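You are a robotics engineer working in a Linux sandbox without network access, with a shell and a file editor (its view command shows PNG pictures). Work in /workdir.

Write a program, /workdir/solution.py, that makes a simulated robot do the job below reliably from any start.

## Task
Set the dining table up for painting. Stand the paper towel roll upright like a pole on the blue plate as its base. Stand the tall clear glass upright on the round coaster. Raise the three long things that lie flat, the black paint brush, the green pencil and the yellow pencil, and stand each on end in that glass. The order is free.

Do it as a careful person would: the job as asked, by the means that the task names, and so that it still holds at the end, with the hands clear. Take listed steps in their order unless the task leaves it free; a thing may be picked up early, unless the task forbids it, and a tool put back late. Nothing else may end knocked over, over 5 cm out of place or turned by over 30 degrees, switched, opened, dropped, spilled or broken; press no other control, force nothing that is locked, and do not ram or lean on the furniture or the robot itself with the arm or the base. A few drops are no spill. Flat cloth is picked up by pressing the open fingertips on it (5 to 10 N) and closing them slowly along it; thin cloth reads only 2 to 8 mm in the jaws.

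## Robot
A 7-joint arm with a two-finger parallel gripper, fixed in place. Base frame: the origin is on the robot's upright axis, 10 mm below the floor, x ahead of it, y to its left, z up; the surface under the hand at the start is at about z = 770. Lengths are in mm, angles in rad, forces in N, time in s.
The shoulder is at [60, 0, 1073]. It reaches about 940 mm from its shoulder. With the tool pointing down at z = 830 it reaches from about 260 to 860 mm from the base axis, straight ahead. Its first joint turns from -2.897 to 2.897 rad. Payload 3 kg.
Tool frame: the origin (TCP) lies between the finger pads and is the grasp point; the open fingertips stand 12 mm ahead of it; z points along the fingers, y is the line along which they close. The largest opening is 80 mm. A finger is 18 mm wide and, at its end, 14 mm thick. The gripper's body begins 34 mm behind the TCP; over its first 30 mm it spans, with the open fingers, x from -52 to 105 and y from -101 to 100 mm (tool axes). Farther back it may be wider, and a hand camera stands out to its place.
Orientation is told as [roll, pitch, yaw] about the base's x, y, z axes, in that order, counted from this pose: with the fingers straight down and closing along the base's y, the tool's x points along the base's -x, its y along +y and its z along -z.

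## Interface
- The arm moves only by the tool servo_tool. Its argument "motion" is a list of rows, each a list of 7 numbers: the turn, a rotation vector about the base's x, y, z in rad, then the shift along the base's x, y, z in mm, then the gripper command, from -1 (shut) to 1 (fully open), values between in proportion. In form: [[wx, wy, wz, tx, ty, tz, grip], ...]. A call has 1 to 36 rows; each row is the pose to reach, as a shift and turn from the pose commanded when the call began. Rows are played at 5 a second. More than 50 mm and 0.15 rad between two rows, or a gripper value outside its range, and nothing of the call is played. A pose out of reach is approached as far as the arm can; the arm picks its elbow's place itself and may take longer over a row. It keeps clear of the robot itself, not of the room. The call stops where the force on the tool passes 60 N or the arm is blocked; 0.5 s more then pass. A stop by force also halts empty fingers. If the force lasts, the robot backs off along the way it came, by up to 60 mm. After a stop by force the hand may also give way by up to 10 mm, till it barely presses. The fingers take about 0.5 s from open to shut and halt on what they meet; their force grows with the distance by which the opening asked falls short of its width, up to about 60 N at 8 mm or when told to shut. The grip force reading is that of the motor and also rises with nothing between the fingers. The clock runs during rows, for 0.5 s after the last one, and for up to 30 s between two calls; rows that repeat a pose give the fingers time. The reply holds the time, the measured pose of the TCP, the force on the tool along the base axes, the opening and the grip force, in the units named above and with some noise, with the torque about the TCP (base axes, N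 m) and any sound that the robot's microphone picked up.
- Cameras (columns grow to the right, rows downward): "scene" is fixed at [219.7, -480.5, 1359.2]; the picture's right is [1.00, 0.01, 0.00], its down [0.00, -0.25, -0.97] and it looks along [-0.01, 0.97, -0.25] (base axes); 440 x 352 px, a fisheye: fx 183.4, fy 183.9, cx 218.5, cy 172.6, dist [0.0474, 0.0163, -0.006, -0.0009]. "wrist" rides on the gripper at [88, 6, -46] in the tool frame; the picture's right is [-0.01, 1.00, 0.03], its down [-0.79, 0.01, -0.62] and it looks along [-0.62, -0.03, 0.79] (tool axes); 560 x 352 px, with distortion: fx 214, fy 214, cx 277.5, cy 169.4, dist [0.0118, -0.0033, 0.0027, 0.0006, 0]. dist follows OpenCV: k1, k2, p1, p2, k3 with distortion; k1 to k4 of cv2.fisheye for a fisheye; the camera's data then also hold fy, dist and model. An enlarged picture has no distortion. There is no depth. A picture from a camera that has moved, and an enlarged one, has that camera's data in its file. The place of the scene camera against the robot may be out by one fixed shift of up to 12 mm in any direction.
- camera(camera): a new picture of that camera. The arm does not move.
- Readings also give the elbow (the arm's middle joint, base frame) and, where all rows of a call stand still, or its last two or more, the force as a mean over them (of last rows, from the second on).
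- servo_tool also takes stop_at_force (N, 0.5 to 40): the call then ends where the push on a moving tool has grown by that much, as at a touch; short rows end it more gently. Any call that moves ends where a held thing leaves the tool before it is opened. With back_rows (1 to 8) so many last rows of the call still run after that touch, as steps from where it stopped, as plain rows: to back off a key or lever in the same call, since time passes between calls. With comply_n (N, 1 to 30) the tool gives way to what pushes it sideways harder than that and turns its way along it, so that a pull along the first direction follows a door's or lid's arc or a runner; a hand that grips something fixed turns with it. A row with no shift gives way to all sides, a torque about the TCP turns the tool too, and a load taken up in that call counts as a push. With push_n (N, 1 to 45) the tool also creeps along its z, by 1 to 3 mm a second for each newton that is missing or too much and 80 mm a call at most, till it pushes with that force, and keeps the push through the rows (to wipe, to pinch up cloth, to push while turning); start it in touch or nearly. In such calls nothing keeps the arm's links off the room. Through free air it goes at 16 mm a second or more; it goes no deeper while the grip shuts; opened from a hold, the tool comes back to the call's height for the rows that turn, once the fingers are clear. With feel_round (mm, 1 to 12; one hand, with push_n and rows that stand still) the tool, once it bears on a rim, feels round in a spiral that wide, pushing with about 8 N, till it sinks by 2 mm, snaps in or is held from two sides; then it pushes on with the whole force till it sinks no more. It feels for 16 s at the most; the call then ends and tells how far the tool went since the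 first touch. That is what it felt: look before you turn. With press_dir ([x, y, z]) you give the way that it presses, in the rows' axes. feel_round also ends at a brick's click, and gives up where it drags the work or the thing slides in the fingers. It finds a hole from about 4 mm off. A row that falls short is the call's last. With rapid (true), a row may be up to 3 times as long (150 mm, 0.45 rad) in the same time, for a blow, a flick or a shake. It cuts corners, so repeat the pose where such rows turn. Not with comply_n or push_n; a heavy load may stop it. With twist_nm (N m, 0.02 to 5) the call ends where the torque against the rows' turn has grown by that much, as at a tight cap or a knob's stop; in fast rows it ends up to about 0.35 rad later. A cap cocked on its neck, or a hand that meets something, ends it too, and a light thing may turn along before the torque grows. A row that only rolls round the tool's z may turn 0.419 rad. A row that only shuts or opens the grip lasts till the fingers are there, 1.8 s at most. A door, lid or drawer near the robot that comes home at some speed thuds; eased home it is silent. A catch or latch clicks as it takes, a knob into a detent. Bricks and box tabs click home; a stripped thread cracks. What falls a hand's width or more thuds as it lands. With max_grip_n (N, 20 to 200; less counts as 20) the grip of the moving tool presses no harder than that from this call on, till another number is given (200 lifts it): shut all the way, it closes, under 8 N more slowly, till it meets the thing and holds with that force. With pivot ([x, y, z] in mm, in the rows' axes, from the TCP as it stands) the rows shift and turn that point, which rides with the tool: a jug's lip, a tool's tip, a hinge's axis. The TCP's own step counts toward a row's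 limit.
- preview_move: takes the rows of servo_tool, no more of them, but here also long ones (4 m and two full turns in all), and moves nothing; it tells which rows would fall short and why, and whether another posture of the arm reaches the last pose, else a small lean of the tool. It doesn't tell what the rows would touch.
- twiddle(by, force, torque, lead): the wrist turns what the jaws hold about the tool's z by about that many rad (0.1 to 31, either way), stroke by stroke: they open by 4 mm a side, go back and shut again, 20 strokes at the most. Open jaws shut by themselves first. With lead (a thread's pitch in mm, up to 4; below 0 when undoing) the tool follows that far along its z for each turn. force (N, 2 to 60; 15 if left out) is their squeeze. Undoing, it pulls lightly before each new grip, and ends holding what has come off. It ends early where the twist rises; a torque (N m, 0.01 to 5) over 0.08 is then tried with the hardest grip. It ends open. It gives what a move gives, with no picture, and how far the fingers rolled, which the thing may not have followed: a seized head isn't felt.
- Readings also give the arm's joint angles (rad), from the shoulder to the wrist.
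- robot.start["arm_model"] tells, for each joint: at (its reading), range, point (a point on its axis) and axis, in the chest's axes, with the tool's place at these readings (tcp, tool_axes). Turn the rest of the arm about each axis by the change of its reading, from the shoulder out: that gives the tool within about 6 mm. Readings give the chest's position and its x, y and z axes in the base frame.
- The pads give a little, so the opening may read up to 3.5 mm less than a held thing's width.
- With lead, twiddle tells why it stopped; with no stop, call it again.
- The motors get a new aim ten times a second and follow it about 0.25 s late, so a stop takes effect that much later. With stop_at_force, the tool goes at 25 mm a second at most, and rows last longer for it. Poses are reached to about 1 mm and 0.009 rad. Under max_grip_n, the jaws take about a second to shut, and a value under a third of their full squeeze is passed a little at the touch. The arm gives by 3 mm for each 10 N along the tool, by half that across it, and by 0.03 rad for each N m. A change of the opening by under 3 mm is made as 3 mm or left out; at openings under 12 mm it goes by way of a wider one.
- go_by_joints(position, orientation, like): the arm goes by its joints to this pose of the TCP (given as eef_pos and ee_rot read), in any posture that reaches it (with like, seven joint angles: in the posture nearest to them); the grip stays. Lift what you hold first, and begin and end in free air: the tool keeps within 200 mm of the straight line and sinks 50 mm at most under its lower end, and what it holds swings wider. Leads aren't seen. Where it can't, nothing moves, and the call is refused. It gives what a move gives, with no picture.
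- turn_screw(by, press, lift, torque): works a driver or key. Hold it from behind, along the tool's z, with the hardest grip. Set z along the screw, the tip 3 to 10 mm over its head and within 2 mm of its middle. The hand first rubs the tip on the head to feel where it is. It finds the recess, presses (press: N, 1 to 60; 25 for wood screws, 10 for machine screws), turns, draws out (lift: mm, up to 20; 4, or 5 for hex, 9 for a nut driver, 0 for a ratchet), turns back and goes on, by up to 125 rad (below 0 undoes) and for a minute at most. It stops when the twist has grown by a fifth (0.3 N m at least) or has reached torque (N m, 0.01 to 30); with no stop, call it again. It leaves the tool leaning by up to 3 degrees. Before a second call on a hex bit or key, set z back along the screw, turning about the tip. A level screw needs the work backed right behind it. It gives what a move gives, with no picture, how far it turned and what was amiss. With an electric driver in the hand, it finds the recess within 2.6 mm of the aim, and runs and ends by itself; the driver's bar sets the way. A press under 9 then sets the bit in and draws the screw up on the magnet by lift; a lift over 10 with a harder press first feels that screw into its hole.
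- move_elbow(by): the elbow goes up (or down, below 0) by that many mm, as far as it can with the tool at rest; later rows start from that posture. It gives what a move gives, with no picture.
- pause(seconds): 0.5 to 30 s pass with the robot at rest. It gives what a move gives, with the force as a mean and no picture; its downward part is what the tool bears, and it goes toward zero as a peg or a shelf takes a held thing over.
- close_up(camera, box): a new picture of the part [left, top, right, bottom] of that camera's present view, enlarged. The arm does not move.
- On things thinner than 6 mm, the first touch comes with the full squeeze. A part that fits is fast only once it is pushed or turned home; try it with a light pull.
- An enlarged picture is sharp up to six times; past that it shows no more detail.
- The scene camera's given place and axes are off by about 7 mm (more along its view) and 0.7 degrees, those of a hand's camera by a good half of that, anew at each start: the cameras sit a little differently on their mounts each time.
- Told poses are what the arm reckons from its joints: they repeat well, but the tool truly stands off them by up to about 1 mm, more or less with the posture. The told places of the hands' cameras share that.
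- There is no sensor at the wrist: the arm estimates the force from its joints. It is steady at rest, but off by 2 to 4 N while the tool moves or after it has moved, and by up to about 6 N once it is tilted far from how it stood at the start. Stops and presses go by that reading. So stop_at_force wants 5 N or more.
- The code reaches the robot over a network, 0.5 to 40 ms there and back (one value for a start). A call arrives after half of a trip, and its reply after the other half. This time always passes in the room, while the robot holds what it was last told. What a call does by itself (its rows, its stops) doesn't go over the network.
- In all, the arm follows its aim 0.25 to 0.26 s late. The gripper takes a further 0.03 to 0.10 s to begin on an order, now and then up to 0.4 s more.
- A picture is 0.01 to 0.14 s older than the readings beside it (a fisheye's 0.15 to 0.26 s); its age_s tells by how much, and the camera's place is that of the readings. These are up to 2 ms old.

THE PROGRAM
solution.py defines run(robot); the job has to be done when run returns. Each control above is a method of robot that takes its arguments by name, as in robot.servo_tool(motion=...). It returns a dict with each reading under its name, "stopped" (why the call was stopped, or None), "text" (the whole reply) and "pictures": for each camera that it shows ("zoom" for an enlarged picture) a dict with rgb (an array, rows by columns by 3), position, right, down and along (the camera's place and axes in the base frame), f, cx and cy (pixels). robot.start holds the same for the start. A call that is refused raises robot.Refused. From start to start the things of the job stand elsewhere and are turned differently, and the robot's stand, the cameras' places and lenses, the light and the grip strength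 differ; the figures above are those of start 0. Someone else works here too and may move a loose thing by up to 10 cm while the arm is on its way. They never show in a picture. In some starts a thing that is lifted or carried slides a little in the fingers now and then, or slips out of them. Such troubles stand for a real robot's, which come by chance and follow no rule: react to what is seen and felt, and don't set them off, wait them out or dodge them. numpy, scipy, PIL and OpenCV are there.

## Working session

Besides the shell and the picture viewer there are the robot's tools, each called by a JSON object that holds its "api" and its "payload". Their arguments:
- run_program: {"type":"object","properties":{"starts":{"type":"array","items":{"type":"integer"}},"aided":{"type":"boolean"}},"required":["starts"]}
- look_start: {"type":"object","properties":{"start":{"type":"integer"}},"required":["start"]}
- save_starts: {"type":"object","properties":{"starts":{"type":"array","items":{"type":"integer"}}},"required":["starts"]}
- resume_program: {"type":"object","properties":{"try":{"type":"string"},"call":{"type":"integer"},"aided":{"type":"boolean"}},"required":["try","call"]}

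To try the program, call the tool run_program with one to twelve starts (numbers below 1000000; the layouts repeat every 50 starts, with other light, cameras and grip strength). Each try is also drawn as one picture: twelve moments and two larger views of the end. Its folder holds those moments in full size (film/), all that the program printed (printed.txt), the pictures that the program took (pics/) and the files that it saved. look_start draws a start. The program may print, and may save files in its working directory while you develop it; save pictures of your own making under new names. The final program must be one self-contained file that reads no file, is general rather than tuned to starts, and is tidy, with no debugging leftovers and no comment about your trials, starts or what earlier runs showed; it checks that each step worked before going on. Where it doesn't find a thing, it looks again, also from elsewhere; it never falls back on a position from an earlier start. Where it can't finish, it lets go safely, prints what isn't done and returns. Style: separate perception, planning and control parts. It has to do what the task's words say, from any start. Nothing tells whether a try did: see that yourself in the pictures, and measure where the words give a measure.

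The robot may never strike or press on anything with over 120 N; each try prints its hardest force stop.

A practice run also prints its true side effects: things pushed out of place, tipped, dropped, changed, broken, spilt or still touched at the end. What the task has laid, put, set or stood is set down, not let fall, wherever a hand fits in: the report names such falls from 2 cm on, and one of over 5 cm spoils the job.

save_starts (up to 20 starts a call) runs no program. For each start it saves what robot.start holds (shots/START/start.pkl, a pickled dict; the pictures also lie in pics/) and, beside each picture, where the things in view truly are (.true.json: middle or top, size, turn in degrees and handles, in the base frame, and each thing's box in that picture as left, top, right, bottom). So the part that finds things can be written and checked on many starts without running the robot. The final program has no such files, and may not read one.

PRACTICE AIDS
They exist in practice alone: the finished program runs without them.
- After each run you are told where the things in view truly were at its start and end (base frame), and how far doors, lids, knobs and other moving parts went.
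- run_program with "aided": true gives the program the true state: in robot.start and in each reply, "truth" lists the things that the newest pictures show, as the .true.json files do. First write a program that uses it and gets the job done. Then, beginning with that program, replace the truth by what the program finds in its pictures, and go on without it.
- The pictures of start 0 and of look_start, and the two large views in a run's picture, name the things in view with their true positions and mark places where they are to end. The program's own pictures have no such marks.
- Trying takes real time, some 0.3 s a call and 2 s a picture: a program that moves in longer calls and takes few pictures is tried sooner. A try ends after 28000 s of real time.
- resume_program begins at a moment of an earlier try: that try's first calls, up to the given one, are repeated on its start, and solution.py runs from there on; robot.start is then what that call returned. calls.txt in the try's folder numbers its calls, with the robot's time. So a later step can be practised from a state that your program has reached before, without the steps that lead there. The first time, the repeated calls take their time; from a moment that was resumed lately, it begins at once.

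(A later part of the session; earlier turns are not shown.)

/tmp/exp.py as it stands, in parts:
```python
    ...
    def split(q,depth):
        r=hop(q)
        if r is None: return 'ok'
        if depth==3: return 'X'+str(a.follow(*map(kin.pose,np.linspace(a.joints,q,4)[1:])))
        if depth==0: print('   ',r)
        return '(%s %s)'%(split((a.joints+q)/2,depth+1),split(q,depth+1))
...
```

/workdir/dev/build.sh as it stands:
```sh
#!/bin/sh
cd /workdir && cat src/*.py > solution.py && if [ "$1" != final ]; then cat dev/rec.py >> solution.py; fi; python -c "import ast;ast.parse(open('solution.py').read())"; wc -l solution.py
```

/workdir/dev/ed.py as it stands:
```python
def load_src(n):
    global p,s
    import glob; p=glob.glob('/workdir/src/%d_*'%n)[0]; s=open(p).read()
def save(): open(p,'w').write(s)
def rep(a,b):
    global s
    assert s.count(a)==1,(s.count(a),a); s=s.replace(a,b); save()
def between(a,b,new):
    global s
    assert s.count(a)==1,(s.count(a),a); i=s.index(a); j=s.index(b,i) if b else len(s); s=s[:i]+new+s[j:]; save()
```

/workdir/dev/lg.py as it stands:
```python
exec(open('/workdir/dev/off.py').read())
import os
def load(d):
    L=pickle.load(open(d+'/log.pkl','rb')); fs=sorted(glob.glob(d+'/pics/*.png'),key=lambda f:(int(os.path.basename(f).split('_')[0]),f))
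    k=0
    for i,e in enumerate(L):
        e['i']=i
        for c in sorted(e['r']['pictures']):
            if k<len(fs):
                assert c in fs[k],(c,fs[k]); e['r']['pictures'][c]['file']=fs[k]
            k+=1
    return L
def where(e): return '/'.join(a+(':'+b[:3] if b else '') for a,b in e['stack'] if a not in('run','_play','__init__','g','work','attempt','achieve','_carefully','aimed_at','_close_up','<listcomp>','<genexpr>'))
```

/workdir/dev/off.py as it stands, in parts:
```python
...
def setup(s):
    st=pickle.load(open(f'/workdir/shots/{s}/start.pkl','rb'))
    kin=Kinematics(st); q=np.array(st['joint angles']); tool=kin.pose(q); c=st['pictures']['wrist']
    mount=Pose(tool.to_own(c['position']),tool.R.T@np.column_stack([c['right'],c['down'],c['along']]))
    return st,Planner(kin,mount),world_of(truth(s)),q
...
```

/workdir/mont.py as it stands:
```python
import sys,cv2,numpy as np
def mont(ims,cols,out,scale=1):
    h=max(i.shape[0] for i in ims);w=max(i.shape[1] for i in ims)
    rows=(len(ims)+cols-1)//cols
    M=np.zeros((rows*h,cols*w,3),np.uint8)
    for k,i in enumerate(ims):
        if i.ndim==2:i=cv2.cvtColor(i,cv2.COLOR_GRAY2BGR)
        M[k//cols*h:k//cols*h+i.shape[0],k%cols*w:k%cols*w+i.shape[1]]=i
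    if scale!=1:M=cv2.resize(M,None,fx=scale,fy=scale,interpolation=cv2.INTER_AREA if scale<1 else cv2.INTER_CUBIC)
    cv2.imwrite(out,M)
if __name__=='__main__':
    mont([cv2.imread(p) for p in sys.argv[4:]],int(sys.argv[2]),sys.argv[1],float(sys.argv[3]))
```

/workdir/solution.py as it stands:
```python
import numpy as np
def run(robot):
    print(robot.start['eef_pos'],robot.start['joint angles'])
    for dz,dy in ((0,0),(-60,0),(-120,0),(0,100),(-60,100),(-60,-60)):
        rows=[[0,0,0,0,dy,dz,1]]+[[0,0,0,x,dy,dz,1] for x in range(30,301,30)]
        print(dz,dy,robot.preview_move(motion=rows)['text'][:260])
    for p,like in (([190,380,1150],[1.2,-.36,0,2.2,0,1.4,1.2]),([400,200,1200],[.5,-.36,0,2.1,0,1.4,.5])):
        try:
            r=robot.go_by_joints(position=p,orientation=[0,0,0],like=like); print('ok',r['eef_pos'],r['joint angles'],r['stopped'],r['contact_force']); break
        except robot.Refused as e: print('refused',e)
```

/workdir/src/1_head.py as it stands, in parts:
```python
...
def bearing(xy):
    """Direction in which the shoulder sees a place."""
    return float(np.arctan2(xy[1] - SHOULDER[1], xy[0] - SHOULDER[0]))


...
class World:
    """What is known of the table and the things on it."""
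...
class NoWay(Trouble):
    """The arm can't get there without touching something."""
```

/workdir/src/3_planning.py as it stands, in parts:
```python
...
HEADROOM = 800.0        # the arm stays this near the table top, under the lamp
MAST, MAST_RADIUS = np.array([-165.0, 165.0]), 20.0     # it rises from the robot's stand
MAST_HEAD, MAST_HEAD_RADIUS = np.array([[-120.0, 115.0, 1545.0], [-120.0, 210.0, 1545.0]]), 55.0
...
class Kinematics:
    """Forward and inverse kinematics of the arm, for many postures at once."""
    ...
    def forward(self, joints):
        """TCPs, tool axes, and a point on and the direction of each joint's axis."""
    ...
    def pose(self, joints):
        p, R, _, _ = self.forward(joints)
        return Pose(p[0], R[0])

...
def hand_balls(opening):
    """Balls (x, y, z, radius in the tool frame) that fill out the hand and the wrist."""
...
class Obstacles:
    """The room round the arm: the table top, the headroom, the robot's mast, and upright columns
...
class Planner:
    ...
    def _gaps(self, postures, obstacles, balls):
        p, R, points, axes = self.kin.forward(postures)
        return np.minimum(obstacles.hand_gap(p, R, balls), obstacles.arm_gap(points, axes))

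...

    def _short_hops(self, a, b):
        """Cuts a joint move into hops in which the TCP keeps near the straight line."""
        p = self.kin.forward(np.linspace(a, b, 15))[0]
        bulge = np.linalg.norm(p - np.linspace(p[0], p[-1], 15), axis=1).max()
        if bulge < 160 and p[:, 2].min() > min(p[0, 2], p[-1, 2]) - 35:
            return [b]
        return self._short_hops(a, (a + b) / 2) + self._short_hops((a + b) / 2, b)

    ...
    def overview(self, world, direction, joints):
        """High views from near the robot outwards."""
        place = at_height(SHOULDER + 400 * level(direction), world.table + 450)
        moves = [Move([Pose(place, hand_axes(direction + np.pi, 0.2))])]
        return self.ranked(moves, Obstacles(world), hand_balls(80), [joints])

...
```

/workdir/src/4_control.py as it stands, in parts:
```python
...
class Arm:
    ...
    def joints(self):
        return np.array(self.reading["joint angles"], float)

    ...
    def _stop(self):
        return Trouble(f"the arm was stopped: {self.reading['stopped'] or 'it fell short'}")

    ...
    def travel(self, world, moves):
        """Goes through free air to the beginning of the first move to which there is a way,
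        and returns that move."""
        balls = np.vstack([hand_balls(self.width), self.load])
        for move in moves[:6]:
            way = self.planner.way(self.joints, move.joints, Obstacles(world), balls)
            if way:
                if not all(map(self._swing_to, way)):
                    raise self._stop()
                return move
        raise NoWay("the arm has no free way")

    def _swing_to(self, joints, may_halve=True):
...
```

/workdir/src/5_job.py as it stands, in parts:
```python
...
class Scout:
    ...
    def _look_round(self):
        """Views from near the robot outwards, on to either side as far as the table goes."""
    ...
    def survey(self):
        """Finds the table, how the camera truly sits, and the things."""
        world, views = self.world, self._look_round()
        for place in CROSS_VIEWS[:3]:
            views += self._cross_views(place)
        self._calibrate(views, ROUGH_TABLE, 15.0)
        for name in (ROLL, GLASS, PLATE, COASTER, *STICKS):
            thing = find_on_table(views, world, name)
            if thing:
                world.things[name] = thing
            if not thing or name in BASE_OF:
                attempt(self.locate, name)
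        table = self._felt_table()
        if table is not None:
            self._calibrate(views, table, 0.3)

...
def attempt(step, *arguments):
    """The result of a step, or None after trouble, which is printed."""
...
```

{"api": "run_program", "payload": {"starts": [534,1234], "aided": true}}

```text
start 534: the program ran to its end; ended at 0 s after 8 calls; force stops 0; side effects: none; picture: runs/050_start534/film.png
truly, at the start (base frame, mm): paper towel roll middle [289.0, 729.0, 905.0], turned 20.0 degrees; waffle plate middle [487.0, 710.0, 778.0], turned 176.0 degrees; water glass middle [25.0, 857.0, 836.0], turned -159.0 degrees; coaster middle [174.0, 550.0, 769.0], turned 76.0 degrees; paint brush middle [608.0, 436.0, 774.0], turned 178.0 degrees; pencil middle [-13.0, 614.0, 770.0], turned -134.0 degrees; pencil middle [166.0, 476.0, 770.0], turned -15.0 degrees
truly, at the end (base frame, mm): paper towel roll middle [289.0, 729.0, 905.0], turned 20.0 degrees; waffle plate middle [487.0, 710.0, 778.0], turned 176.0 degrees; water glass middle [25.0, 857.0, 836.0], turned -159.0 degrees; coaster middle [174.0, 550.0, 769.0], turned 76.0 degrees; paint brush middle [608.0, 436.0, 774.0], turned 178.0 degrees; pencil middle [-13.0, 614.0, 770.0], turned -134.0 degrees; pencil middle [166.0, 476.0, 770.0], turned -15.0 degrees
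[-183.6, 383.7, 1155.4] [0.888, -0.705, 0.977, 2.169, 0.574, 1.442, 1.651]
0 0 would fall short: row 5, 6, 7, 8, 9, 10, 11 (row 5: the arm would meet the robot's body; short by 10.0 mm and 0.0 rad; another posture of the arm reaches the last pose)
-60 0 would fall short: row 6, 7, 8, 9, 10, 11 (row 6: the arm would meet the robot's body; short by 30.0 mm and 0.0 rad; another posture of the arm reaches the last pose)
-120 0 would fall short: row 6, 7, 8, 9, 10, 11 (row 6: the arm would meet the robot's body; short by 29.0 mm and 0.0 rad; another posture of the arm reaches the last pose)
0 100 would fall short: row 6, 7, 8, 9, 10, 11 (row 6: the arm would meet the robot's body; short by 8.0 mm and 0.0 rad; another posture of the arm reaches the last pose)
-60 100 would fall short: row 8, 9, 10, 11 (row 8: the arm would meet the robot's body; short by 29.0 mm and 0.0 rad; another posture of the arm reaches the last pose)
-60 -60 would fall short: row 2, 3, 4, 5, 6, 7, 8, 9, 10, 11 (row 2: the arm would meet the robot's body; short by 20.0 mm and 0.0 rad; another posture of the arm reaches the last pose)
refused it found no way there; nothing moved
refused it found no way there; nothing moved

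start 1234: the program ran to its end; ended at 0 s after 8 calls; force stops 0; side effects: none; picture: runs/050_start1234/film.png
truly, at the start (base frame, mm): paper towel roll middle [289.0, 729.0, 905.0], turned 20.0 degrees; waffle plate middle [487.0, 709.0, 778.0], turned 176.0 degrees; water glass middle [25.0, 857.0, 836.0], turned -159.0 degrees; coaster middle [174.0, 550.0, 769.0], turned 76.0 degrees; paint brush middle [608.0, 436.0, 774.0], turned 178.0 degrees; pencil middle [-12.0, 614.0, 770.0], turned -134.0 degrees; pencil middle [166.0, 476.0, 770.0], turned -15.0 degrees
truly, at the end (base frame, mm): paper towel roll middle [289.0, 729.0, 905.0], turned 20.0 degrees; waffle plate middle [487.0, 709.0, 778.0], turned 176.0 degrees; water glass middle [25.0, 857.0, 836.0], turned -159.0 degrees; coaster middle [174.0, 550.0, 769.0], turned 76.0 degrees; paint brush middle [608.0, 436.0, 774.0], turned 178.0 degrees; pencil middle [-12.0, 614.0, 770.0], turned -134.0 degrees; pencil middle [166.0, 476.0, 770.0], turned -15.0 degrees
[-163.2, 376.6, 1226.9] [0.681, -0.888, 0.918, 2.016, 0.674, 1.724, 1.492]
0 0 would fall short: row 5, 6, 7, 8, 9, 10, 11 (row 5: the arm would meet the robot's body; short by 30.0 mm and 0.0 rad; another posture of the arm reaches the last pose)
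-60 0 would fall short: row 5, 6, 7, 8, 9, 10, 11 (row 5: the arm would meet the robot's body; short by 29.0 mm and 0.0 rad; another posture of the arm reaches the last pose)
-120 0 would fall short: row 5, 6, 7, 8, 9, 10, 11 (row 5: the arm would meet the robot's body; short by 20.0 mm and 0.0 rad; another posture of the arm reaches the last pose)
0 100 would fall short: row 4, 5, 6, 7, 8, 9, 10, 11 (row 4: the arm would meet the robot's body; short by 28.0 mm and 0.0 rad; another posture of the arm reaches the last pose)
-60 100 would fall short: row 5, 6, 7, 8, 9, 10, 11 (row 5: the arm would meet the robot's body; short by 8.0 mm and 0.0 rad; another posture of the arm reaches the last pose)
-60 -60 would fall short: row 1, 2, 3, 4, 5, 6, 7, 8, 9, 10, 11 (row 1: the arm would meet the robot's body; short by 11.0 mm and 0.0 rad; another posture of the arm reaches the last pose)
refused it found no way there; nothing moved
refused it found no way there; nothing moved
```

{"api": "save_starts", "payload": {"starts": [1334,1384,1434,1484,1534,1584,1634,1684,1734,1784,1834,1884,1934,1984,2034,2084,2134,2184,2234,2284]}}

```text
shots/1334: start.pkl, pics/000_scene.true.json, pics/000_wrist.true.json
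shots/1384: start.pkl, pics/000_scene.true.json, pics/000_wrist.true.json
shots/1434: start.pkl, pics/000_scene.true.json, pics/000_wrist.true.json
shots/1484: start.pkl, pics/000_scene.true.json, pics/000_wrist.true.json
shots/1534: start.pkl, pics/000_scene.true.json, pics/000_wrist.true.json
shots/1584: start.pkl, pics/000_scene.true.json, pics/000_wrist.true.json
shots/1634: start.pkl, pics/000_scene.true.json, pics/000_wrist.true.json
shots/1684: start.pkl, pics/000_scene.true.json, pics/000_wrist.true.json
shots/1734: start.pkl, pics/000_scene.true.json, pics/000_wrist.true.json
shots/1784: start.pkl, pics/000_scene.true.json, pics/000_wrist.true.json
shots/1834: start.pkl, pics/000_scene.true.json, pics/000_wrist.true.json
shots/1884: start.pkl, pics/000_scene.true.json, pics/000_wrist.true.json
shots/1934: start.pkl, pics/000_scene.true.json, pics/000_wrist.true.json
shots/1984: start.pkl, pics/000_scene.true.json, pics/000_wrist.true.json
shots/2034: start.pkl, pics/000_scene.true.json, pics/000_wrist.true.json
shots/2084: start.pkl, pics/000_scene.true.json, pics/000_wrist.true.json
shots/2134: start.pkl, pics/000_scene.true.json, pics/000_wrist.true.json
shots/2184: start.pkl, pics/000_scene.true.json, pics/000_wrist.true.json
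shots/2234: start.pkl, pics/000_scene.true.json, pics/000_wrist.true.json
shots/2284: start.pkl, pics/000_scene.true.json, pics/000_wrist.true.json
```

{"api": "save_starts", "payload": {"starts": [1327,1377,1427,1477,1527,1577,1627,1677,1727,1777,1827,1877,1927,1977,2027,2077,2127,2177,2227,2277]}}

```text
shots/1327: start.pkl, pics/000_scene.true.json, pics/000_wrist.true.json
shots/1377: start.pkl, pics/000_scene.true.json, pics/000_wrist.true.json
shots/1427: start.pkl, pics/000_scene.true.json, pics/000_wrist.true.json
shots/1477: start.pkl, pics/000_scene.true.json, pics/000_wrist.true.json
shots/1527: start.pkl, pics/000_scene.true.json, pics/000_wrist.true.json
shots/1577: start.pkl, pics/000_scene.true.json, pics/000_wrist.true.json
shots/1627: start.pkl, pics/000_scene.true.json, pics/000_wrist.true.json
shots/1677: start.pkl, pics/000_scene.true.json, pics/000_wrist.true.json
shots/1727: start.pkl, pics/000_scene.true.json, pics/000_wrist.true.json
shots/1777: start.pkl, pics/000_scene.true.json, pics/000_wrist.true.json
shots/1827: start.pkl, pics/000_scene.true.json, pics/000_wrist.true.json
shots/1877: start.pkl, pics/000_scene.true.json, pics/000_wrist.true.json
shots/1927: start.pkl, pics/000_scene.true.json, pics/000_wrist.true.json
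shots/1977: start.pkl, pics/000_scene.true.json, pics/000_wrist.true.json
shots/2027: start.pkl, pics/000_scene.true.json, pics/000_wrist.true.json
shots/2077: start.pkl, pics/000_scene.true.json, pics/000_wrist.true.json
shots/2127: start.pkl, pics/000_scene.true.json, pics/000_wrist.true.json
shots/2177: start.pkl, pics/000_scene.true.json, pics/000_wrist.true.json
shots/2227: start.pkl, pics/000_scene.true.json, pics/000_wrist.true.json
shots/2277: start.pkl, pics/000_scene.true.json, pics/000_wrist.true.json
```

{"api": "save_starts", "payload": {"starts": [2334,2384,2434,2484,2534,2584,2634,2684,2734,2784,1233,1283,1333,1383,1433,1012,1062,1112,1162,1212]}}

```text
shots/2334: start.pkl, pics/000_scene.true.json, pics/000_wrist.true.json
shots/2384: start.pkl, pics/000_scene.true.json, pics/000_wrist.true.json
shots/2434: start.pkl, pics/000_scene.true.json, pics/000_wrist.true.json
shots/2484: start.pkl, pics/000_scene.true.json, pics/000_wrist.true.json
shots/2534: start.pkl, pics/000_scene.true.json, pics/000_wrist.true.json
shots/2584: start.pkl, pics/000_scene.true.json, pics/000_wrist.true.json
shots/2634: start.pkl, pics/000_scene.true.json, pics/000_wrist.true.json
shots/2684: start.pkl, pics/000_scene.true.json, pics/000_wrist.true.json
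shots/2734: start.pkl, pics/000_scene.true.json, pics/000_wrist.true.json
shots/2784: start.pkl, pics/000_scene.true.json, pics/000_wrist.true.json
shots/1233: start.pkl, pics/000_scene.true.json, pics/000_wrist.true.json
shots/1283: start.pkl, pics/000_scene.true.json, pics/000_wrist.true.json
shots/1333: start.pkl, pics/000_scene.true.json, pics/000_wrist.true.json
shots/1383: start.pkl, pics/000_scene.true.json, pics/000_wrist.true.json
shots/1433: start.pkl, pics/000_scene.true.json, pics/000_wrist.true.json
shots/1012: start.pkl, pics/000_scene.true.json, pics/000_wrist.true.json
shots/1062: start.pkl, pics/000_scene.true.json, pics/000_wrist.true.json
shots/1112: start.pkl, pics/000_scene.true.json, pics/000_wrist.true.json
shots/1162: start.pkl, pics/000_scene.true.json, pics/000_wrist.true.json
shots/1212: start.pkl, pics/000_scene.true.json, pics/000_wrist.true.json
```

```bash
cd /workdir && export OMP_NUM_THREADS=1 OPENBLAS_NUM_THREADS=1 && cat > /tmp/a.py <<'EOF'
exec(open('/workdir/dev/uv.py').read())
S=pickle.load(open('dev/starts.pkl','rb'))
for f in glob.glob('shots/*/start.pkl'): S[int(f.split('/')[1])]=pickle.load(open(f,'rb'))
for st in S.values():
    for p in st['pictures'].values(): p.pop('rgb',None)
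pickle.dump(S,open('dev/starts.pkl','wb')); print(len(S))
for l in (34,27,33,12): print(l,' '.join('%.2f'%b for b in sorted(bearing(S[n]['eef_pos']) for n in S if n%50==l)))
for n in sorted(S):
    if abs(bearing(S[n]['eef_pos']))>1.6:
        _,_,pts,ax=Kinematics(S[n]).forward(np.array(S[n]['joint angles'])); print(n,'%.2f'%bearing(S[n]['eef_pos']),S[n]['eef_pos'],S[n]['joint angles'],'mast left of forearm by %.0f'%((MAST-pts[0,5,:2])@ax[0,5,:2]))
EOF
python /tmp/a.py
```

```text
223
34 0.50 0.59 0.63 0.64 0.69 0.76 0.79 0.84 0.85 0.87 0.95 0.95 1.00 1.03 1.04 1.06 1.06 1.16 1.21 1.28 1.30 1.33 1.40 1.42 1.48 1.52 1.60 1.61 1.65 1.66 1.66 1.68 1.84 1.87 1.99 2.08 2.11 2.13
27 0.27 0.28 0.40 0.42 0.44 0.60 0.72 0.75 0.78 0.81 0.81 0.82 0.92 0.95 1.06 1.09 1.26 1.27 1.33 1.35 1.38 1.39 1.43 1.48 1.54 1.55 1.56 1.60 1.94
33 -1.58 -1.48 -1.28 -1.00 -0.67 -0.63 -0.44 -0.38 -0.34 -0.31 -0.01
12 -1.55 -1.17 -1.02 -0.82 -0.69 -0.46 0.05 0.05
1134 1.68 [11.8, 445.7, 1158.2] [0.967, -0.438, 0.606, 2.21, 0.253, 1.307, 1.461] mast left of forearm by 146
1234 2.11 [-163.2, 376.6, 1226.9] [0.681, -0.888, 0.918, 2.016, 0.674, 1.724, 1.492] mast left of forearm by -14
1334 1.66 [22.5, 423.3, 1138.1] [1.101, -0.476, 0.48, 2.321, 0.225, 1.257, 1.463] mast left of forearm by 159
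1384 2.08 [-155.2, 384.8, 1142.6] [0.84, -0.773, 0.969, 2.234, 0.618, 1.44, 1.552] mast left of forearm by 6
1634 2.13 [-172.1, 372.8, 1227.5] [0.67, -0.916, 0.923, 2.009, 0.7, 1.745, 1.494] mast left of forearm by -22
1734 1.87 [-71.6, 423.4, 1158.7] [1.302, -0.421, 0.489, 2.225, 0.201, 1.299, 1.7] mast left of forearm by 126
1877 1.94 [-99.0, 410.5, 1164.1] [1.66, -0.391, 0.243, 2.225, 0.094, 1.297, 1.857] mast left of forearm by 132
1927 1.60 [47.0, 443.6, 1213.7] [1.033, -0.417, 0.463, 2.086, 0.183, 1.436, 1.436] mast left of forearm by 172
2034 1.61 [37.6, 507.5, 1119.2] [0.885, -0.199, 0.686, 2.115, 0.136, 1.185, 1.51] mast left of forearm by 181
2234 1.65 [24.0, 446.0, 1153.5] [0.988, -0.428, 0.569, 2.225, 0.236, 1.292, 1.449] mast left of forearm by 154
2334 1.99 [-145.2, 462.7, 1163.8] [1.518, -0.192, 0.433, 2.026, 0.084, 1.292, 1.922] mast left of forearm by 121
2434 1.84 [-74.5, 479.2, 1167.9] [1.171, -0.25, 0.609, 2.042, 0.145, 1.309, 1.726] mast left of forearm by 138
2584 1.66 [15.5, 495.9, 1144.7] [0.867, -0.265, 0.721, 2.094, 0.183, 1.253, 1.513] mast left of forearm by 162
```

```bash
cd /workdir && export OMP_NUM_THREADS=1 OPENBLAS_NUM_THREADS=1 && python - <<'EOF'
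exec(open('/workdir/dev/ed.py').read())
load_src(3)
rep('''np.array([-165.0, 165.0]), 20.0 ''','''np.array([-165.0, 165.0]), 10.0 ''')
rep('''    def _short_hops(self, a, b):''','''    def way_round_mast(self, joints):
        """If the forearm is hooked behind the mast, postures that take it farther on, draw the
        wrist in over the shoulder, and turn it to the front there."""
        _, _, points, axes = self.kin.forward(joints)
        wrist, left = points[0, 5, :2], axes[0, 5, :2]
        if bearing(wrist) < bearing(MAST) - 0.7 or (MAST - wrist) @ left > 60.0:
            return []
        postures = np.array([joints, joints + [0.75, 0, 0, 0, 0, 0, 0],
                             *((first, second, 0.0, 2.3, 0.0, second + 1.7, joints[6])
                               for first, second in ((2.6, -1.3), (1.0, -1.3), (1.0, -0.6)))])
        return [q for a, b in zip(postures, postures[1:]) for q in self._short_hops(a, b)]

    def _short_hops(self, a, b):''')
load_src(4)
rep('''                if not all(map(self._swing_to, way)):
                    raise self._stop()
                return move
        raise NoWay("the arm has no free way")
''','''                self.swing(way)
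                return move
        raise NoWay("the arm has no free way")

    def swing(self, postures):
        if not all(map(self._swing_to, postures)):
            raise self._stop()
''')
load_src(5)
rep('''        world, views = self.world, self._look_round()
''','''        self.arm.swing(self.planner.way_round_mast(self.arm.joints))
        world, views = self.world, self._look_round()
''')
EOF
cat > dev/t_start.py <<'EOF'
exec(open('/workdir/dev/uv.py').read())
S=pickle.load(open('dev/starts.pkl','rb')); st,P,_,_=setup(0); kin=P.kin; W=World(770.); O=Obstacles(W); B=hand_balls(80); O2=Obstacles(W); O2.ceiling=9e3
s534=[0.888, -0.705, 0.977, 2.169, 0.574, 1.442, 1.651]
for n,q in [(534,s534)]+[(n,s['joint angles']) for n,s in S.items()]:
    q=np.array(q); w=P.way_round_mast(q)
    if w:
        print(n,'hooked',[(np.round(kin.pose(c).p).astype(int).tolist(),np.round(P._gaps(np.linspace(a,c,7),O2,B)).astype(int).tolist()) for a,c in zip([q]+w,w)]); q=w[-1]
    b=bearing(kin.pose(q).p); side=1 if b>0 else -1; o=[]
    for step in (2,1,0,-1,-2):
        m=P.overview(W,b/2+side*step*.6,q)
        if not m: o.append('none'); continue
        w=P.way(q,m[0].joints,O,B)
        if not w: o.append('noway'); continue
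        o.append(len(w)); q=w[-1]
    if 'noway' in o or max(x for x in o if x!='none')>2 or b>1.7: print(n,round(b,2),o)
print([round(float(d),2) for d in np.arange(-2.4,2.4,.05) if not P.overview(W,d,q)])
EOF
python dev/t_start.py
```

```text
534 hooked [([-379, 115, 1156], [-19, 9, 28, 34, 53, 81, 93]), ([-99, 95, 1636], [93, 110, 76, 45, 8, -28, -16]), ([160, 156, 1636], [-16, -5, 26, 28, 46, 35, 30]), ([294, 365, 1247], [30, 38, 62, 68, 86, 105, 99])]
39 -0.34 [3, 2, 2, 2, 2]
1234 hooked [([-360, 124, 1227], [-9, 20, 18, 24, 45, 74, 106]), ([-99, 95, 1636], [106, 79, 62, 34, -13, -18, -17]), ([160, 156, 1636], [-17, 4, 16, 16, 38, 35, 30]), ([294, 365, 1247], [30, 38, 62, 68, 86, 105, 99])]
16 0.65 [3, 1, 2, 2, 2]
38 -0.61 [3, 2, 2, 2, 2]
458 0.29 [1, 1, 4, 2, 2]
464 0.71 [2, 4, 2, 2, 2]
476 -0.05 [3, 2, 2, 2, 1]
495 0.75 [3, 2, 2, 2, 2]
1734 1.87 ['none', 1, 1, 2, 2]
2334 1.99 ['none', 2, 1, 2, 2]
1634 hooked [([-364, 115, 1227], [-3, 27, 20, 29, 52, 81, 112]), ([-99, 95, 1636], [112, 84, 68, 37, -11, -17, -17]), ([160, 156, 1636], [-17, 4, 16, 16, 39, 35, 30]), ([294, 365, 1247], [30, 38, 62, 68, 86, 105, 99])]
2434 1.84 ['none', 1, 2, 2, 2]
1384 hooked [([-360, 134, 1142], [-18, 1, 18, 19, 36, 63, 80]), ([-99, 95, 1636], [80, 97, 69, 37, 1, -28, -17]), ([160, 156, 1636], [-17, 0, 20, 20, 42, 35, 30]), ([294, 365, 1247], [30, 38, 62, 68, 86, 105, 99])]
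1877 1.94 ['none', 1, 1, 2, 2]
[1.8, 1.85, 1.9, 1.95, 2.0, 2.05, 2.1, 2.15, 2.2, 2.25, 2.3, 2.35]
```

```bash
cd /workdir && export OMP_NUM_THREADS=1 OPENBLAS_NUM_THREADS=1 && sed -i 's/0.0, second + 1.7, joints\[6\])/0.0, 0.6 - second, joints[6])/' src/3_planning.py && python dev/t_start.py | grep -a "hooked\|noway"; dev/build.sh final; cat >> solution.py <<'EOF'

def run(robot):
    class R:
        start=robot.start; Refused=robot.Refused
        def __getattr__(s,n):
            def f(**k):
                try: r=getattr(robot,n)(**k)
                except robot.Refused as e:
                    print('REFUSED',np.round(k.get('like',[]),1)); raise
                if n!='close_up': print(n[:2],np.round(r['joint angles'],1),np.round(r['eef_pos']),r['stopped'] or '',round(np.linalg.norm(r['contact_force'])))
                return r
            return f
    j=Job(R()); j.scout.wide_views=lambda:[]
    attempt(j.scout.survey)
EOF
```

```text
534 hooked [([-379, 115, 1156], [-19, 9, 28, 34, 53, 81, 93]), ([-52, 67, 1334], [93, 110, 76, 47, 12, 3, 11]), ([131, 110, 1334], [11, 24, 43, 61, 46, 35, 30]), ([285, 350, 1233], [30, 38, 62, 68, 86, 105, 99])]
1234 hooked [([-360, 124, 1227], [-9, 20, 18, 24, 45, 74, 106]), ([-52, 67, 1334], [106, 79, 62, 35, 15, 12, 12]), ([131, 110, 1334], [12, 19, 43, 61, 46, 35, 30]), ([285, 350, 1233], [30, 38, 62, 68, 86, 105, 99])]
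1634 hooked [([-364, 115, 1227], [-3, 27, 20, 29, 52, 81, 112]), ([-52, 67, 1334], [112, 84, 68, 39, 19, 12, 12]), ([131, 110, 1334], [12, 19, 43, 61, 46, 35, 30]), ([285, 350, 1233], [30, 38, 62, 68, 86, 105, 99])]
1384 hooked [([-360, 134, 1142], [-18, 1, 18, 19, 36, 63, 80]), ([-52, 67, 1334], [80, 97, 74, 40, 9, 5, 11]), ([131, 110, 1334], [11, 21, 43, 61, 46, 35, 30]), ([285, 350, 1233], [30, 38, 62, 68, 86, 105, 99])]
2158 solution.py
```

{"api": "run_program", "payload": {"starts": [534,1634,1384,2334,1877], "aided": true}}

```text
start 534: the program ran to its end; ended at 25 s after 14 calls; force stops 0; side effects: none; picture: runs/054_start534/film.png
truly, at the start (base frame, mm): paper towel roll middle [289.0, 729.0, 905.0], turned 20.0 degrees; waffle plate middle [487.0, 710.0, 778.0], turned 176.0 degrees; water glass middle [25.0, 857.0, 836.0], turned -159.0 degrees; coaster middle [174.0, 550.0, 769.0], turned 76.0 degrees; paint brush middle [608.0, 436.0, 774.0], turned 178.0 degrees; pencil middle [-13.0, 614.0, 770.0], turned -134.0 degrees; pencil middle [166.0, 476.0, 770.0], turned -15.0 degrees
truly, at the end (base frame, mm): paper towel roll middle [289.0, 729.0, 905.0], turned 20.0 degrees; waffle plate middle [487.0, 710.0, 778.0], turned 176.0 degrees; water glass middle [25.0, 857.0, 836.0], turned -159.0 degrees; coaster middle [174.0, 550.0, 769.0], turned 76.0 degrees; paint brush middle [608.0, 436.0, 774.0], turned 178.0 degrees; pencil middle [-13.0, 614.0, 770.0], turned -134.0 degrees; pencil middle [166.0, 476.0, 770.0], turned -15.0 degrees
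go [ 1.6 -0.7  1.   2.2  0.6  1.4  1.6] [-380.  115. 1155.]  3
REFUSED [ 2.6 -1.3  0.   2.3  0.   1.9  1.7]
go [ 2.2 -1.   0.4  2.2  0.2  1.6  1.7] [-238.   58. 1287.]  1
REFUSED [ 2.6 -1.3  0.   2.3  0.   1.9  1.7]
se [ 2.4 -1.3  0.   2.3  0.1  1.9  1.5] [ -52.   68. 1334.]  2
go [ 0.9 -1.3  0.   2.3  0.   1.9  1.6] [ 131.  110. 1334.]  2
go [ 0.9 -0.6  0.   2.3  0.   1.2  1.6] [ 285.  350. 1232.]  2
go [ 1.6 -0.4  0.1  2.   0.   1.7 -0. ] [   8.  397. 1220.]  2
go [ 1.1 -0.2 -0.   2.   0.   1.7 -0. ] [ 251.  383. 1168.]  1
go [ 1.1 -0.4  0.   2.   0.   1.7 -0. ] [ 241.  356. 1220.]  3
go [ 0.5 -0.4  0.   2.   0.   1.7 -0. ] [ 410.  192. 1220.]  1
go [-0.1 -0.2  0.   2.   0.   1.7  0. ] [ 485.  -42. 1168.]  1
go [-0.1 -0.4  0.   2.  -0.   1.7  0. ] [ 458.  -40. 1220.]  3
go [-0.7 -0.4 -0.   2.  -0.   1.7  0. ] [ 366. -256. 1220.]  3
the table was not found

start 1634: the program ran to its end; ended at 26 s after 16 calls; force stops 0; side effects: none; picture: runs/054_start1634/film.png
truly, at the start (base frame, mm): paper towel roll middle [289.0, 729.0, 905.0], turned 20.0 degrees; waffle plate middle [487.0, 709.0, 778.0], turned 176.0 degrees; water glass middle [25.0, 857.0, 836.0], turned -159.0 degrees; coaster middle [174.0, 550.0, 769.0], turned 76.0 degrees; paint brush middle [608.0, 436.0, 774.0], turned 178.0 degrees; pencil middle [-12.0, 614.0, 770.0], turned -134.0 degrees; pencil middle [166.0, 476.0, 770.0], turned -15.0 degrees
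truly, at the end (base frame, mm): paper towel roll middle [289.0, 729.0, 905.0], turned 20.0 degrees; waffle plate middle [487.0, 709.0, 778.0], turned 176.0 degrees; water glass middle [25.0, 857.0, 836.0], turned -159.0 degrees; coaster middle [174.0, 550.0, 769.0], turned 76.0 degrees; paint brush middle [608.0, 436.0, 774.0], turned 178.0 degrees; pencil middle [-12.0, 614.0, 770.0], turned -134.0 degrees; pencil middle [166.0, 476.0, 770.0], turned -15.0 degrees
go [ 1.4 -0.9  0.9  2.   0.7  1.7  1.5] [-364.  114. 1228.]  3
REFUSED [ 2.6 -1.3  0.   2.3  0.   1.9  1.5]
go [ 2.2 -1.   0.4  2.2  0.2  1.8  1.7] [-210.   35. 1323.]  1
REFUSED [ 2.6 -1.3  0.   2.3  0.   1.9  1.5]
se [ 2.4 -1.3  0.   2.3  0.1  1.9  1.3] [ -52.   68. 1334.]  2
go [ 0.9 -1.3  0.   2.3  0.   1.9  1.4] [ 131.  110. 1334.]  2
go [ 1.  -0.6  0.   2.3  0.   1.2  1.5] [ 284.  351. 1232.]  2
go [ 1.6 -0.4  0.1  2.   0.   1.7 -0. ] [   8.  396. 1220.]  1
go [ 1.1 -0.2 -0.   2.   0.   1.7 -0. ] [ 252.  382. 1168.]  1
go [ 1.1 -0.4  0.   2.   0.   1.7  0. ] [ 241.  357. 1220.]  0
go [ 0.5 -0.2 -0.   2.   0.   1.7 -0. ] [ 435.  206. 1168.]  1
go [ 0.5 -0.4 -0.   2.  -0.   1.7  0. ] [ 411.  192. 1220.]  1
go [ 0.5 -0.2  0.   2.   0.   1.7 -0. ] [ 436.  205. 1168.]  1
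go [-0.1 -0.4 -0.   2.   0.   1.7  0. ] [ 458.  -40. 1220.]  1
go [-0.1 -0.2 -0.   2.  -0.   1.7  0. ] [ 486.  -42. 1168.]  2
go [-0.7 -0.4 -0.   2.  -0.   1.7  0. ] [ 365. -258. 1221.]  1
the table was not found

start 1384: the program ran to its end; ended at 24 s after 15 calls; force stops 0; side effects: none; picture: runs/054_start1384/film.png
truly, at the start (base frame, mm): paper towel roll middle [289.0, 729.0, 905.0], turned 20.0 degrees; waffle plate middle [487.0, 710.0, 778.0], turned 176.0 degrees; water glass middle [25.0, 857.0, 836.0], turned -159.0 degrees; coaster middle [174.0, 550.0, 769.0], turned 76.0 degrees; paint brush middle [608.0, 436.0, 774.0], turned 178.0 degrees; pencil middle [-13.0, 614.0, 770.0], turned -134.0 degrees; pencil middle [166.0, 476.0, 770.0], turned -15.0 degrees
truly, at the end (base frame, mm): paper towel roll middle [289.0, 729.0, 905.0], turned 20.0 degrees; waffle plate middle [487.0, 710.0, 778.0], turned 176.0 degrees; water glass middle [25.0, 857.0, 836.0], turned -159.0 degrees; coaster middle [174.0, 550.0, 769.0], turned 76.0 degrees; paint brush middle [608.0, 436.0, 774.0], turned 178.0 degrees; pencil middle [-13.0, 614.0, 770.0], turned -134.0 degrees; pencil middle [166.0, 476.0, 770.0], turned -15.0 degrees
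go [ 1.6 -0.8  1.   2.2  0.6  1.4  1.6] [-360.  134. 1142.]  4
REFUSED [ 2.6 -1.3  0.   2.3  0.   1.9  1.6]
go [ 2.1 -1.   0.5  2.3  0.3  1.7  1.6] [-230.   62. 1280.]  3
go [ 2.6 -1.3 -0.   2.3  0.   1.9  1.6] [ -52.   68. 1334.]  3
go [ 0.9 -1.3  0.   2.3  0.   1.9  1.5] [ 131.  111. 1334.]  3
go [ 0.9 -0.6  0.   2.3  0.   1.2  1.5] [ 285.  350. 1233.]  3
go [ 1.6 -0.4  0.1  2.   0.   1.7 -0. ] [   8.  397. 1220.]  4
go [ 1.1 -0.2 -0.   2.   0.   1.7 -0. ] [ 253.  383. 1168.]  2
go [ 1.1 -0.4  0.   2.   0.   1.7 -0. ] [ 242.  357. 1220.]  3
go [ 0.6 -0.4  0.   2.   0.   1.7 -0. ] [ 376.  245. 1220.]  3
go [ 0.5 -0.4  0.   2.   0.   1.7 -0. ] [ 411.  191. 1220.]  2
go [-0.1 -0.2 -0.   2.   0.   1.7  0. ] [ 486.  -42. 1168.]  5
go [-0.1 -0.4 -0.   2.  -0.   1.7  0. ] [ 458.  -40. 1220.]  5
go [-0.1 -0.2 -0.   2.  -0.   1.7  0. ] [ 486.  -42. 1167.]  3
go [-0.7 -0.4 -0.   2.  -0.   1.7  0. ] [ 365. -258. 1220.]  3
the table was not found

start 2334: the program ran to its end; ended at 11 s after 5 calls; force stops 0; side effects: none; picture: runs/054_start2334/film.png
truly, at the start (base frame, mm): paper towel roll middle [289.0, 729.0, 905.0], turned 20.0 degrees; waffle plate middle [487.0, 709.0, 778.0], turned 176.0 degrees; water glass middle [25.0, 857.0, 836.0], turned -159.0 degrees; coaster middle [174.0, 550.0, 769.0], turned 76.0 degrees; paint brush middle [608.0, 436.0, 774.0], turned 178.0 degrees; pencil middle [-12.0, 614.0, 770.0], turned -134.0 degrees; pencil middle [166.0, 476.0, 770.0], turned -15.0 degrees
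truly, at the end (base frame, mm): paper towel roll middle [289.0, 729.0, 905.0], turned 20.0 degrees; waffle plate middle [487.0, 709.0, 778.0], turned 176.0 degrees; water glass middle [25.0, 857.0, 836.0], turned -159.0 degrees; coaster middle [174.0, 550.0, 769.0], turned 76.0 degrees; paint brush middle [608.0, 436.0, 774.0], turned 178.0 degrees; pencil middle [-12.0, 614.0, 770.0], turned -134.0 degrees; pencil middle [166.0, 476.0, 770.0], turned -15.0 degrees
go [ 1.4 -0.2  0.1  2.   0.   1.5 -0. ] [  49.  460. 1170.]  2
go [ 1.5 -0.4  0.1  2.   0.   1.7 -0. ] [  51.  399. 1220.]  3
go [ 1.  -0.4 -0.   2.   0.   1.7 -0. ] [ 278.  335. 1220.]  3
go [ 0.4 -0.4  0.   2.   0.   1.7 -0. ] [ 429.  153. 1220.]  1
go [-0.2 -0.4 -0.   2.  -0.   1.7  0. ] [ 452.  -82. 1220.]  1
the table was not found

start 1877: the program ran to its end; ended at 18 s after 9 calls; force stops 0; side effects: none; picture: runs/054_start1877/film.png
truly, at the start (base frame, mm): paper towel roll middle [717.0, 520.0, 899.0], turned -10.0 degrees; waffle plate middle [571.0, 342.0, 772.0], turned 19.0 degrees; water glass middle [181.0, 856.0, 830.0], turned -20.0 degrees; coaster middle [577.0, 653.0, 763.0], turned -138.0 degrees; paint brush middle [360.0, 284.0, 768.0], turned -48.0 degrees; pencil middle [245.0, 663.0, 764.0], turned 0.0 degrees; pencil middle [125.0, 543.0, 764.0], turned -142.0 degrees
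truly, at the end (base frame, mm): paper towel roll middle [717.0, 520.0, 899.0], turned -10.0 degrees; waffle plate middle [571.0, 342.0, 772.0], turned 19.0 degrees; water glass middle [181.0, 856.0, 830.0], turned -20.0 degrees; coaster middle [577.0, 653.0, 763.0], turned -138.0 degrees; paint brush middle [360.0, 284.0, 768.0], turned -48.0 degrees; pencil middle [245.0, 663.0, 764.0], turned 0.0 degrees; pencil middle [125.0, 543.0, 764.0], turned -142.0 degrees
go [ 0.9 -0.4  0.2  2.2  0.1  1.3  1.9] [ 234.  404. 1164.]  1
go [ 2.  -0.1 -0.   2.1  0.3  0.8  2. ] [-178.  529. 1109.]  1
go [ 1.5 -0.4  0.1  2.   0.   1.7 -0. ] [  60.  400. 1220.]  1
go [ 1.  -0.2  0.   2.   0.   1.7 -0. ] [ 301.  353. 1168.]  2
go [ 1.  -0.4  0.   2.   0.   1.7 -0. ] [ 287.  330. 1220.]  1
go [ 0.4 -0.2  0.   2.   0.   1.7 -0. ] [ 459.  156. 1168.]  2
go [ 0.4 -0.4  0.   2.   0.   1.7 -0. ] [ 433.  146. 1220.]  2
go [-0.2 -0.2 -0.   2.   0.   1.7  0. ] [ 476.  -97. 1168.]  1
go [-0.2 -0.4 -0.   2.  -0.   1.7  0. ] [ 449.  -91. 1220.]  2
the table was not found
```

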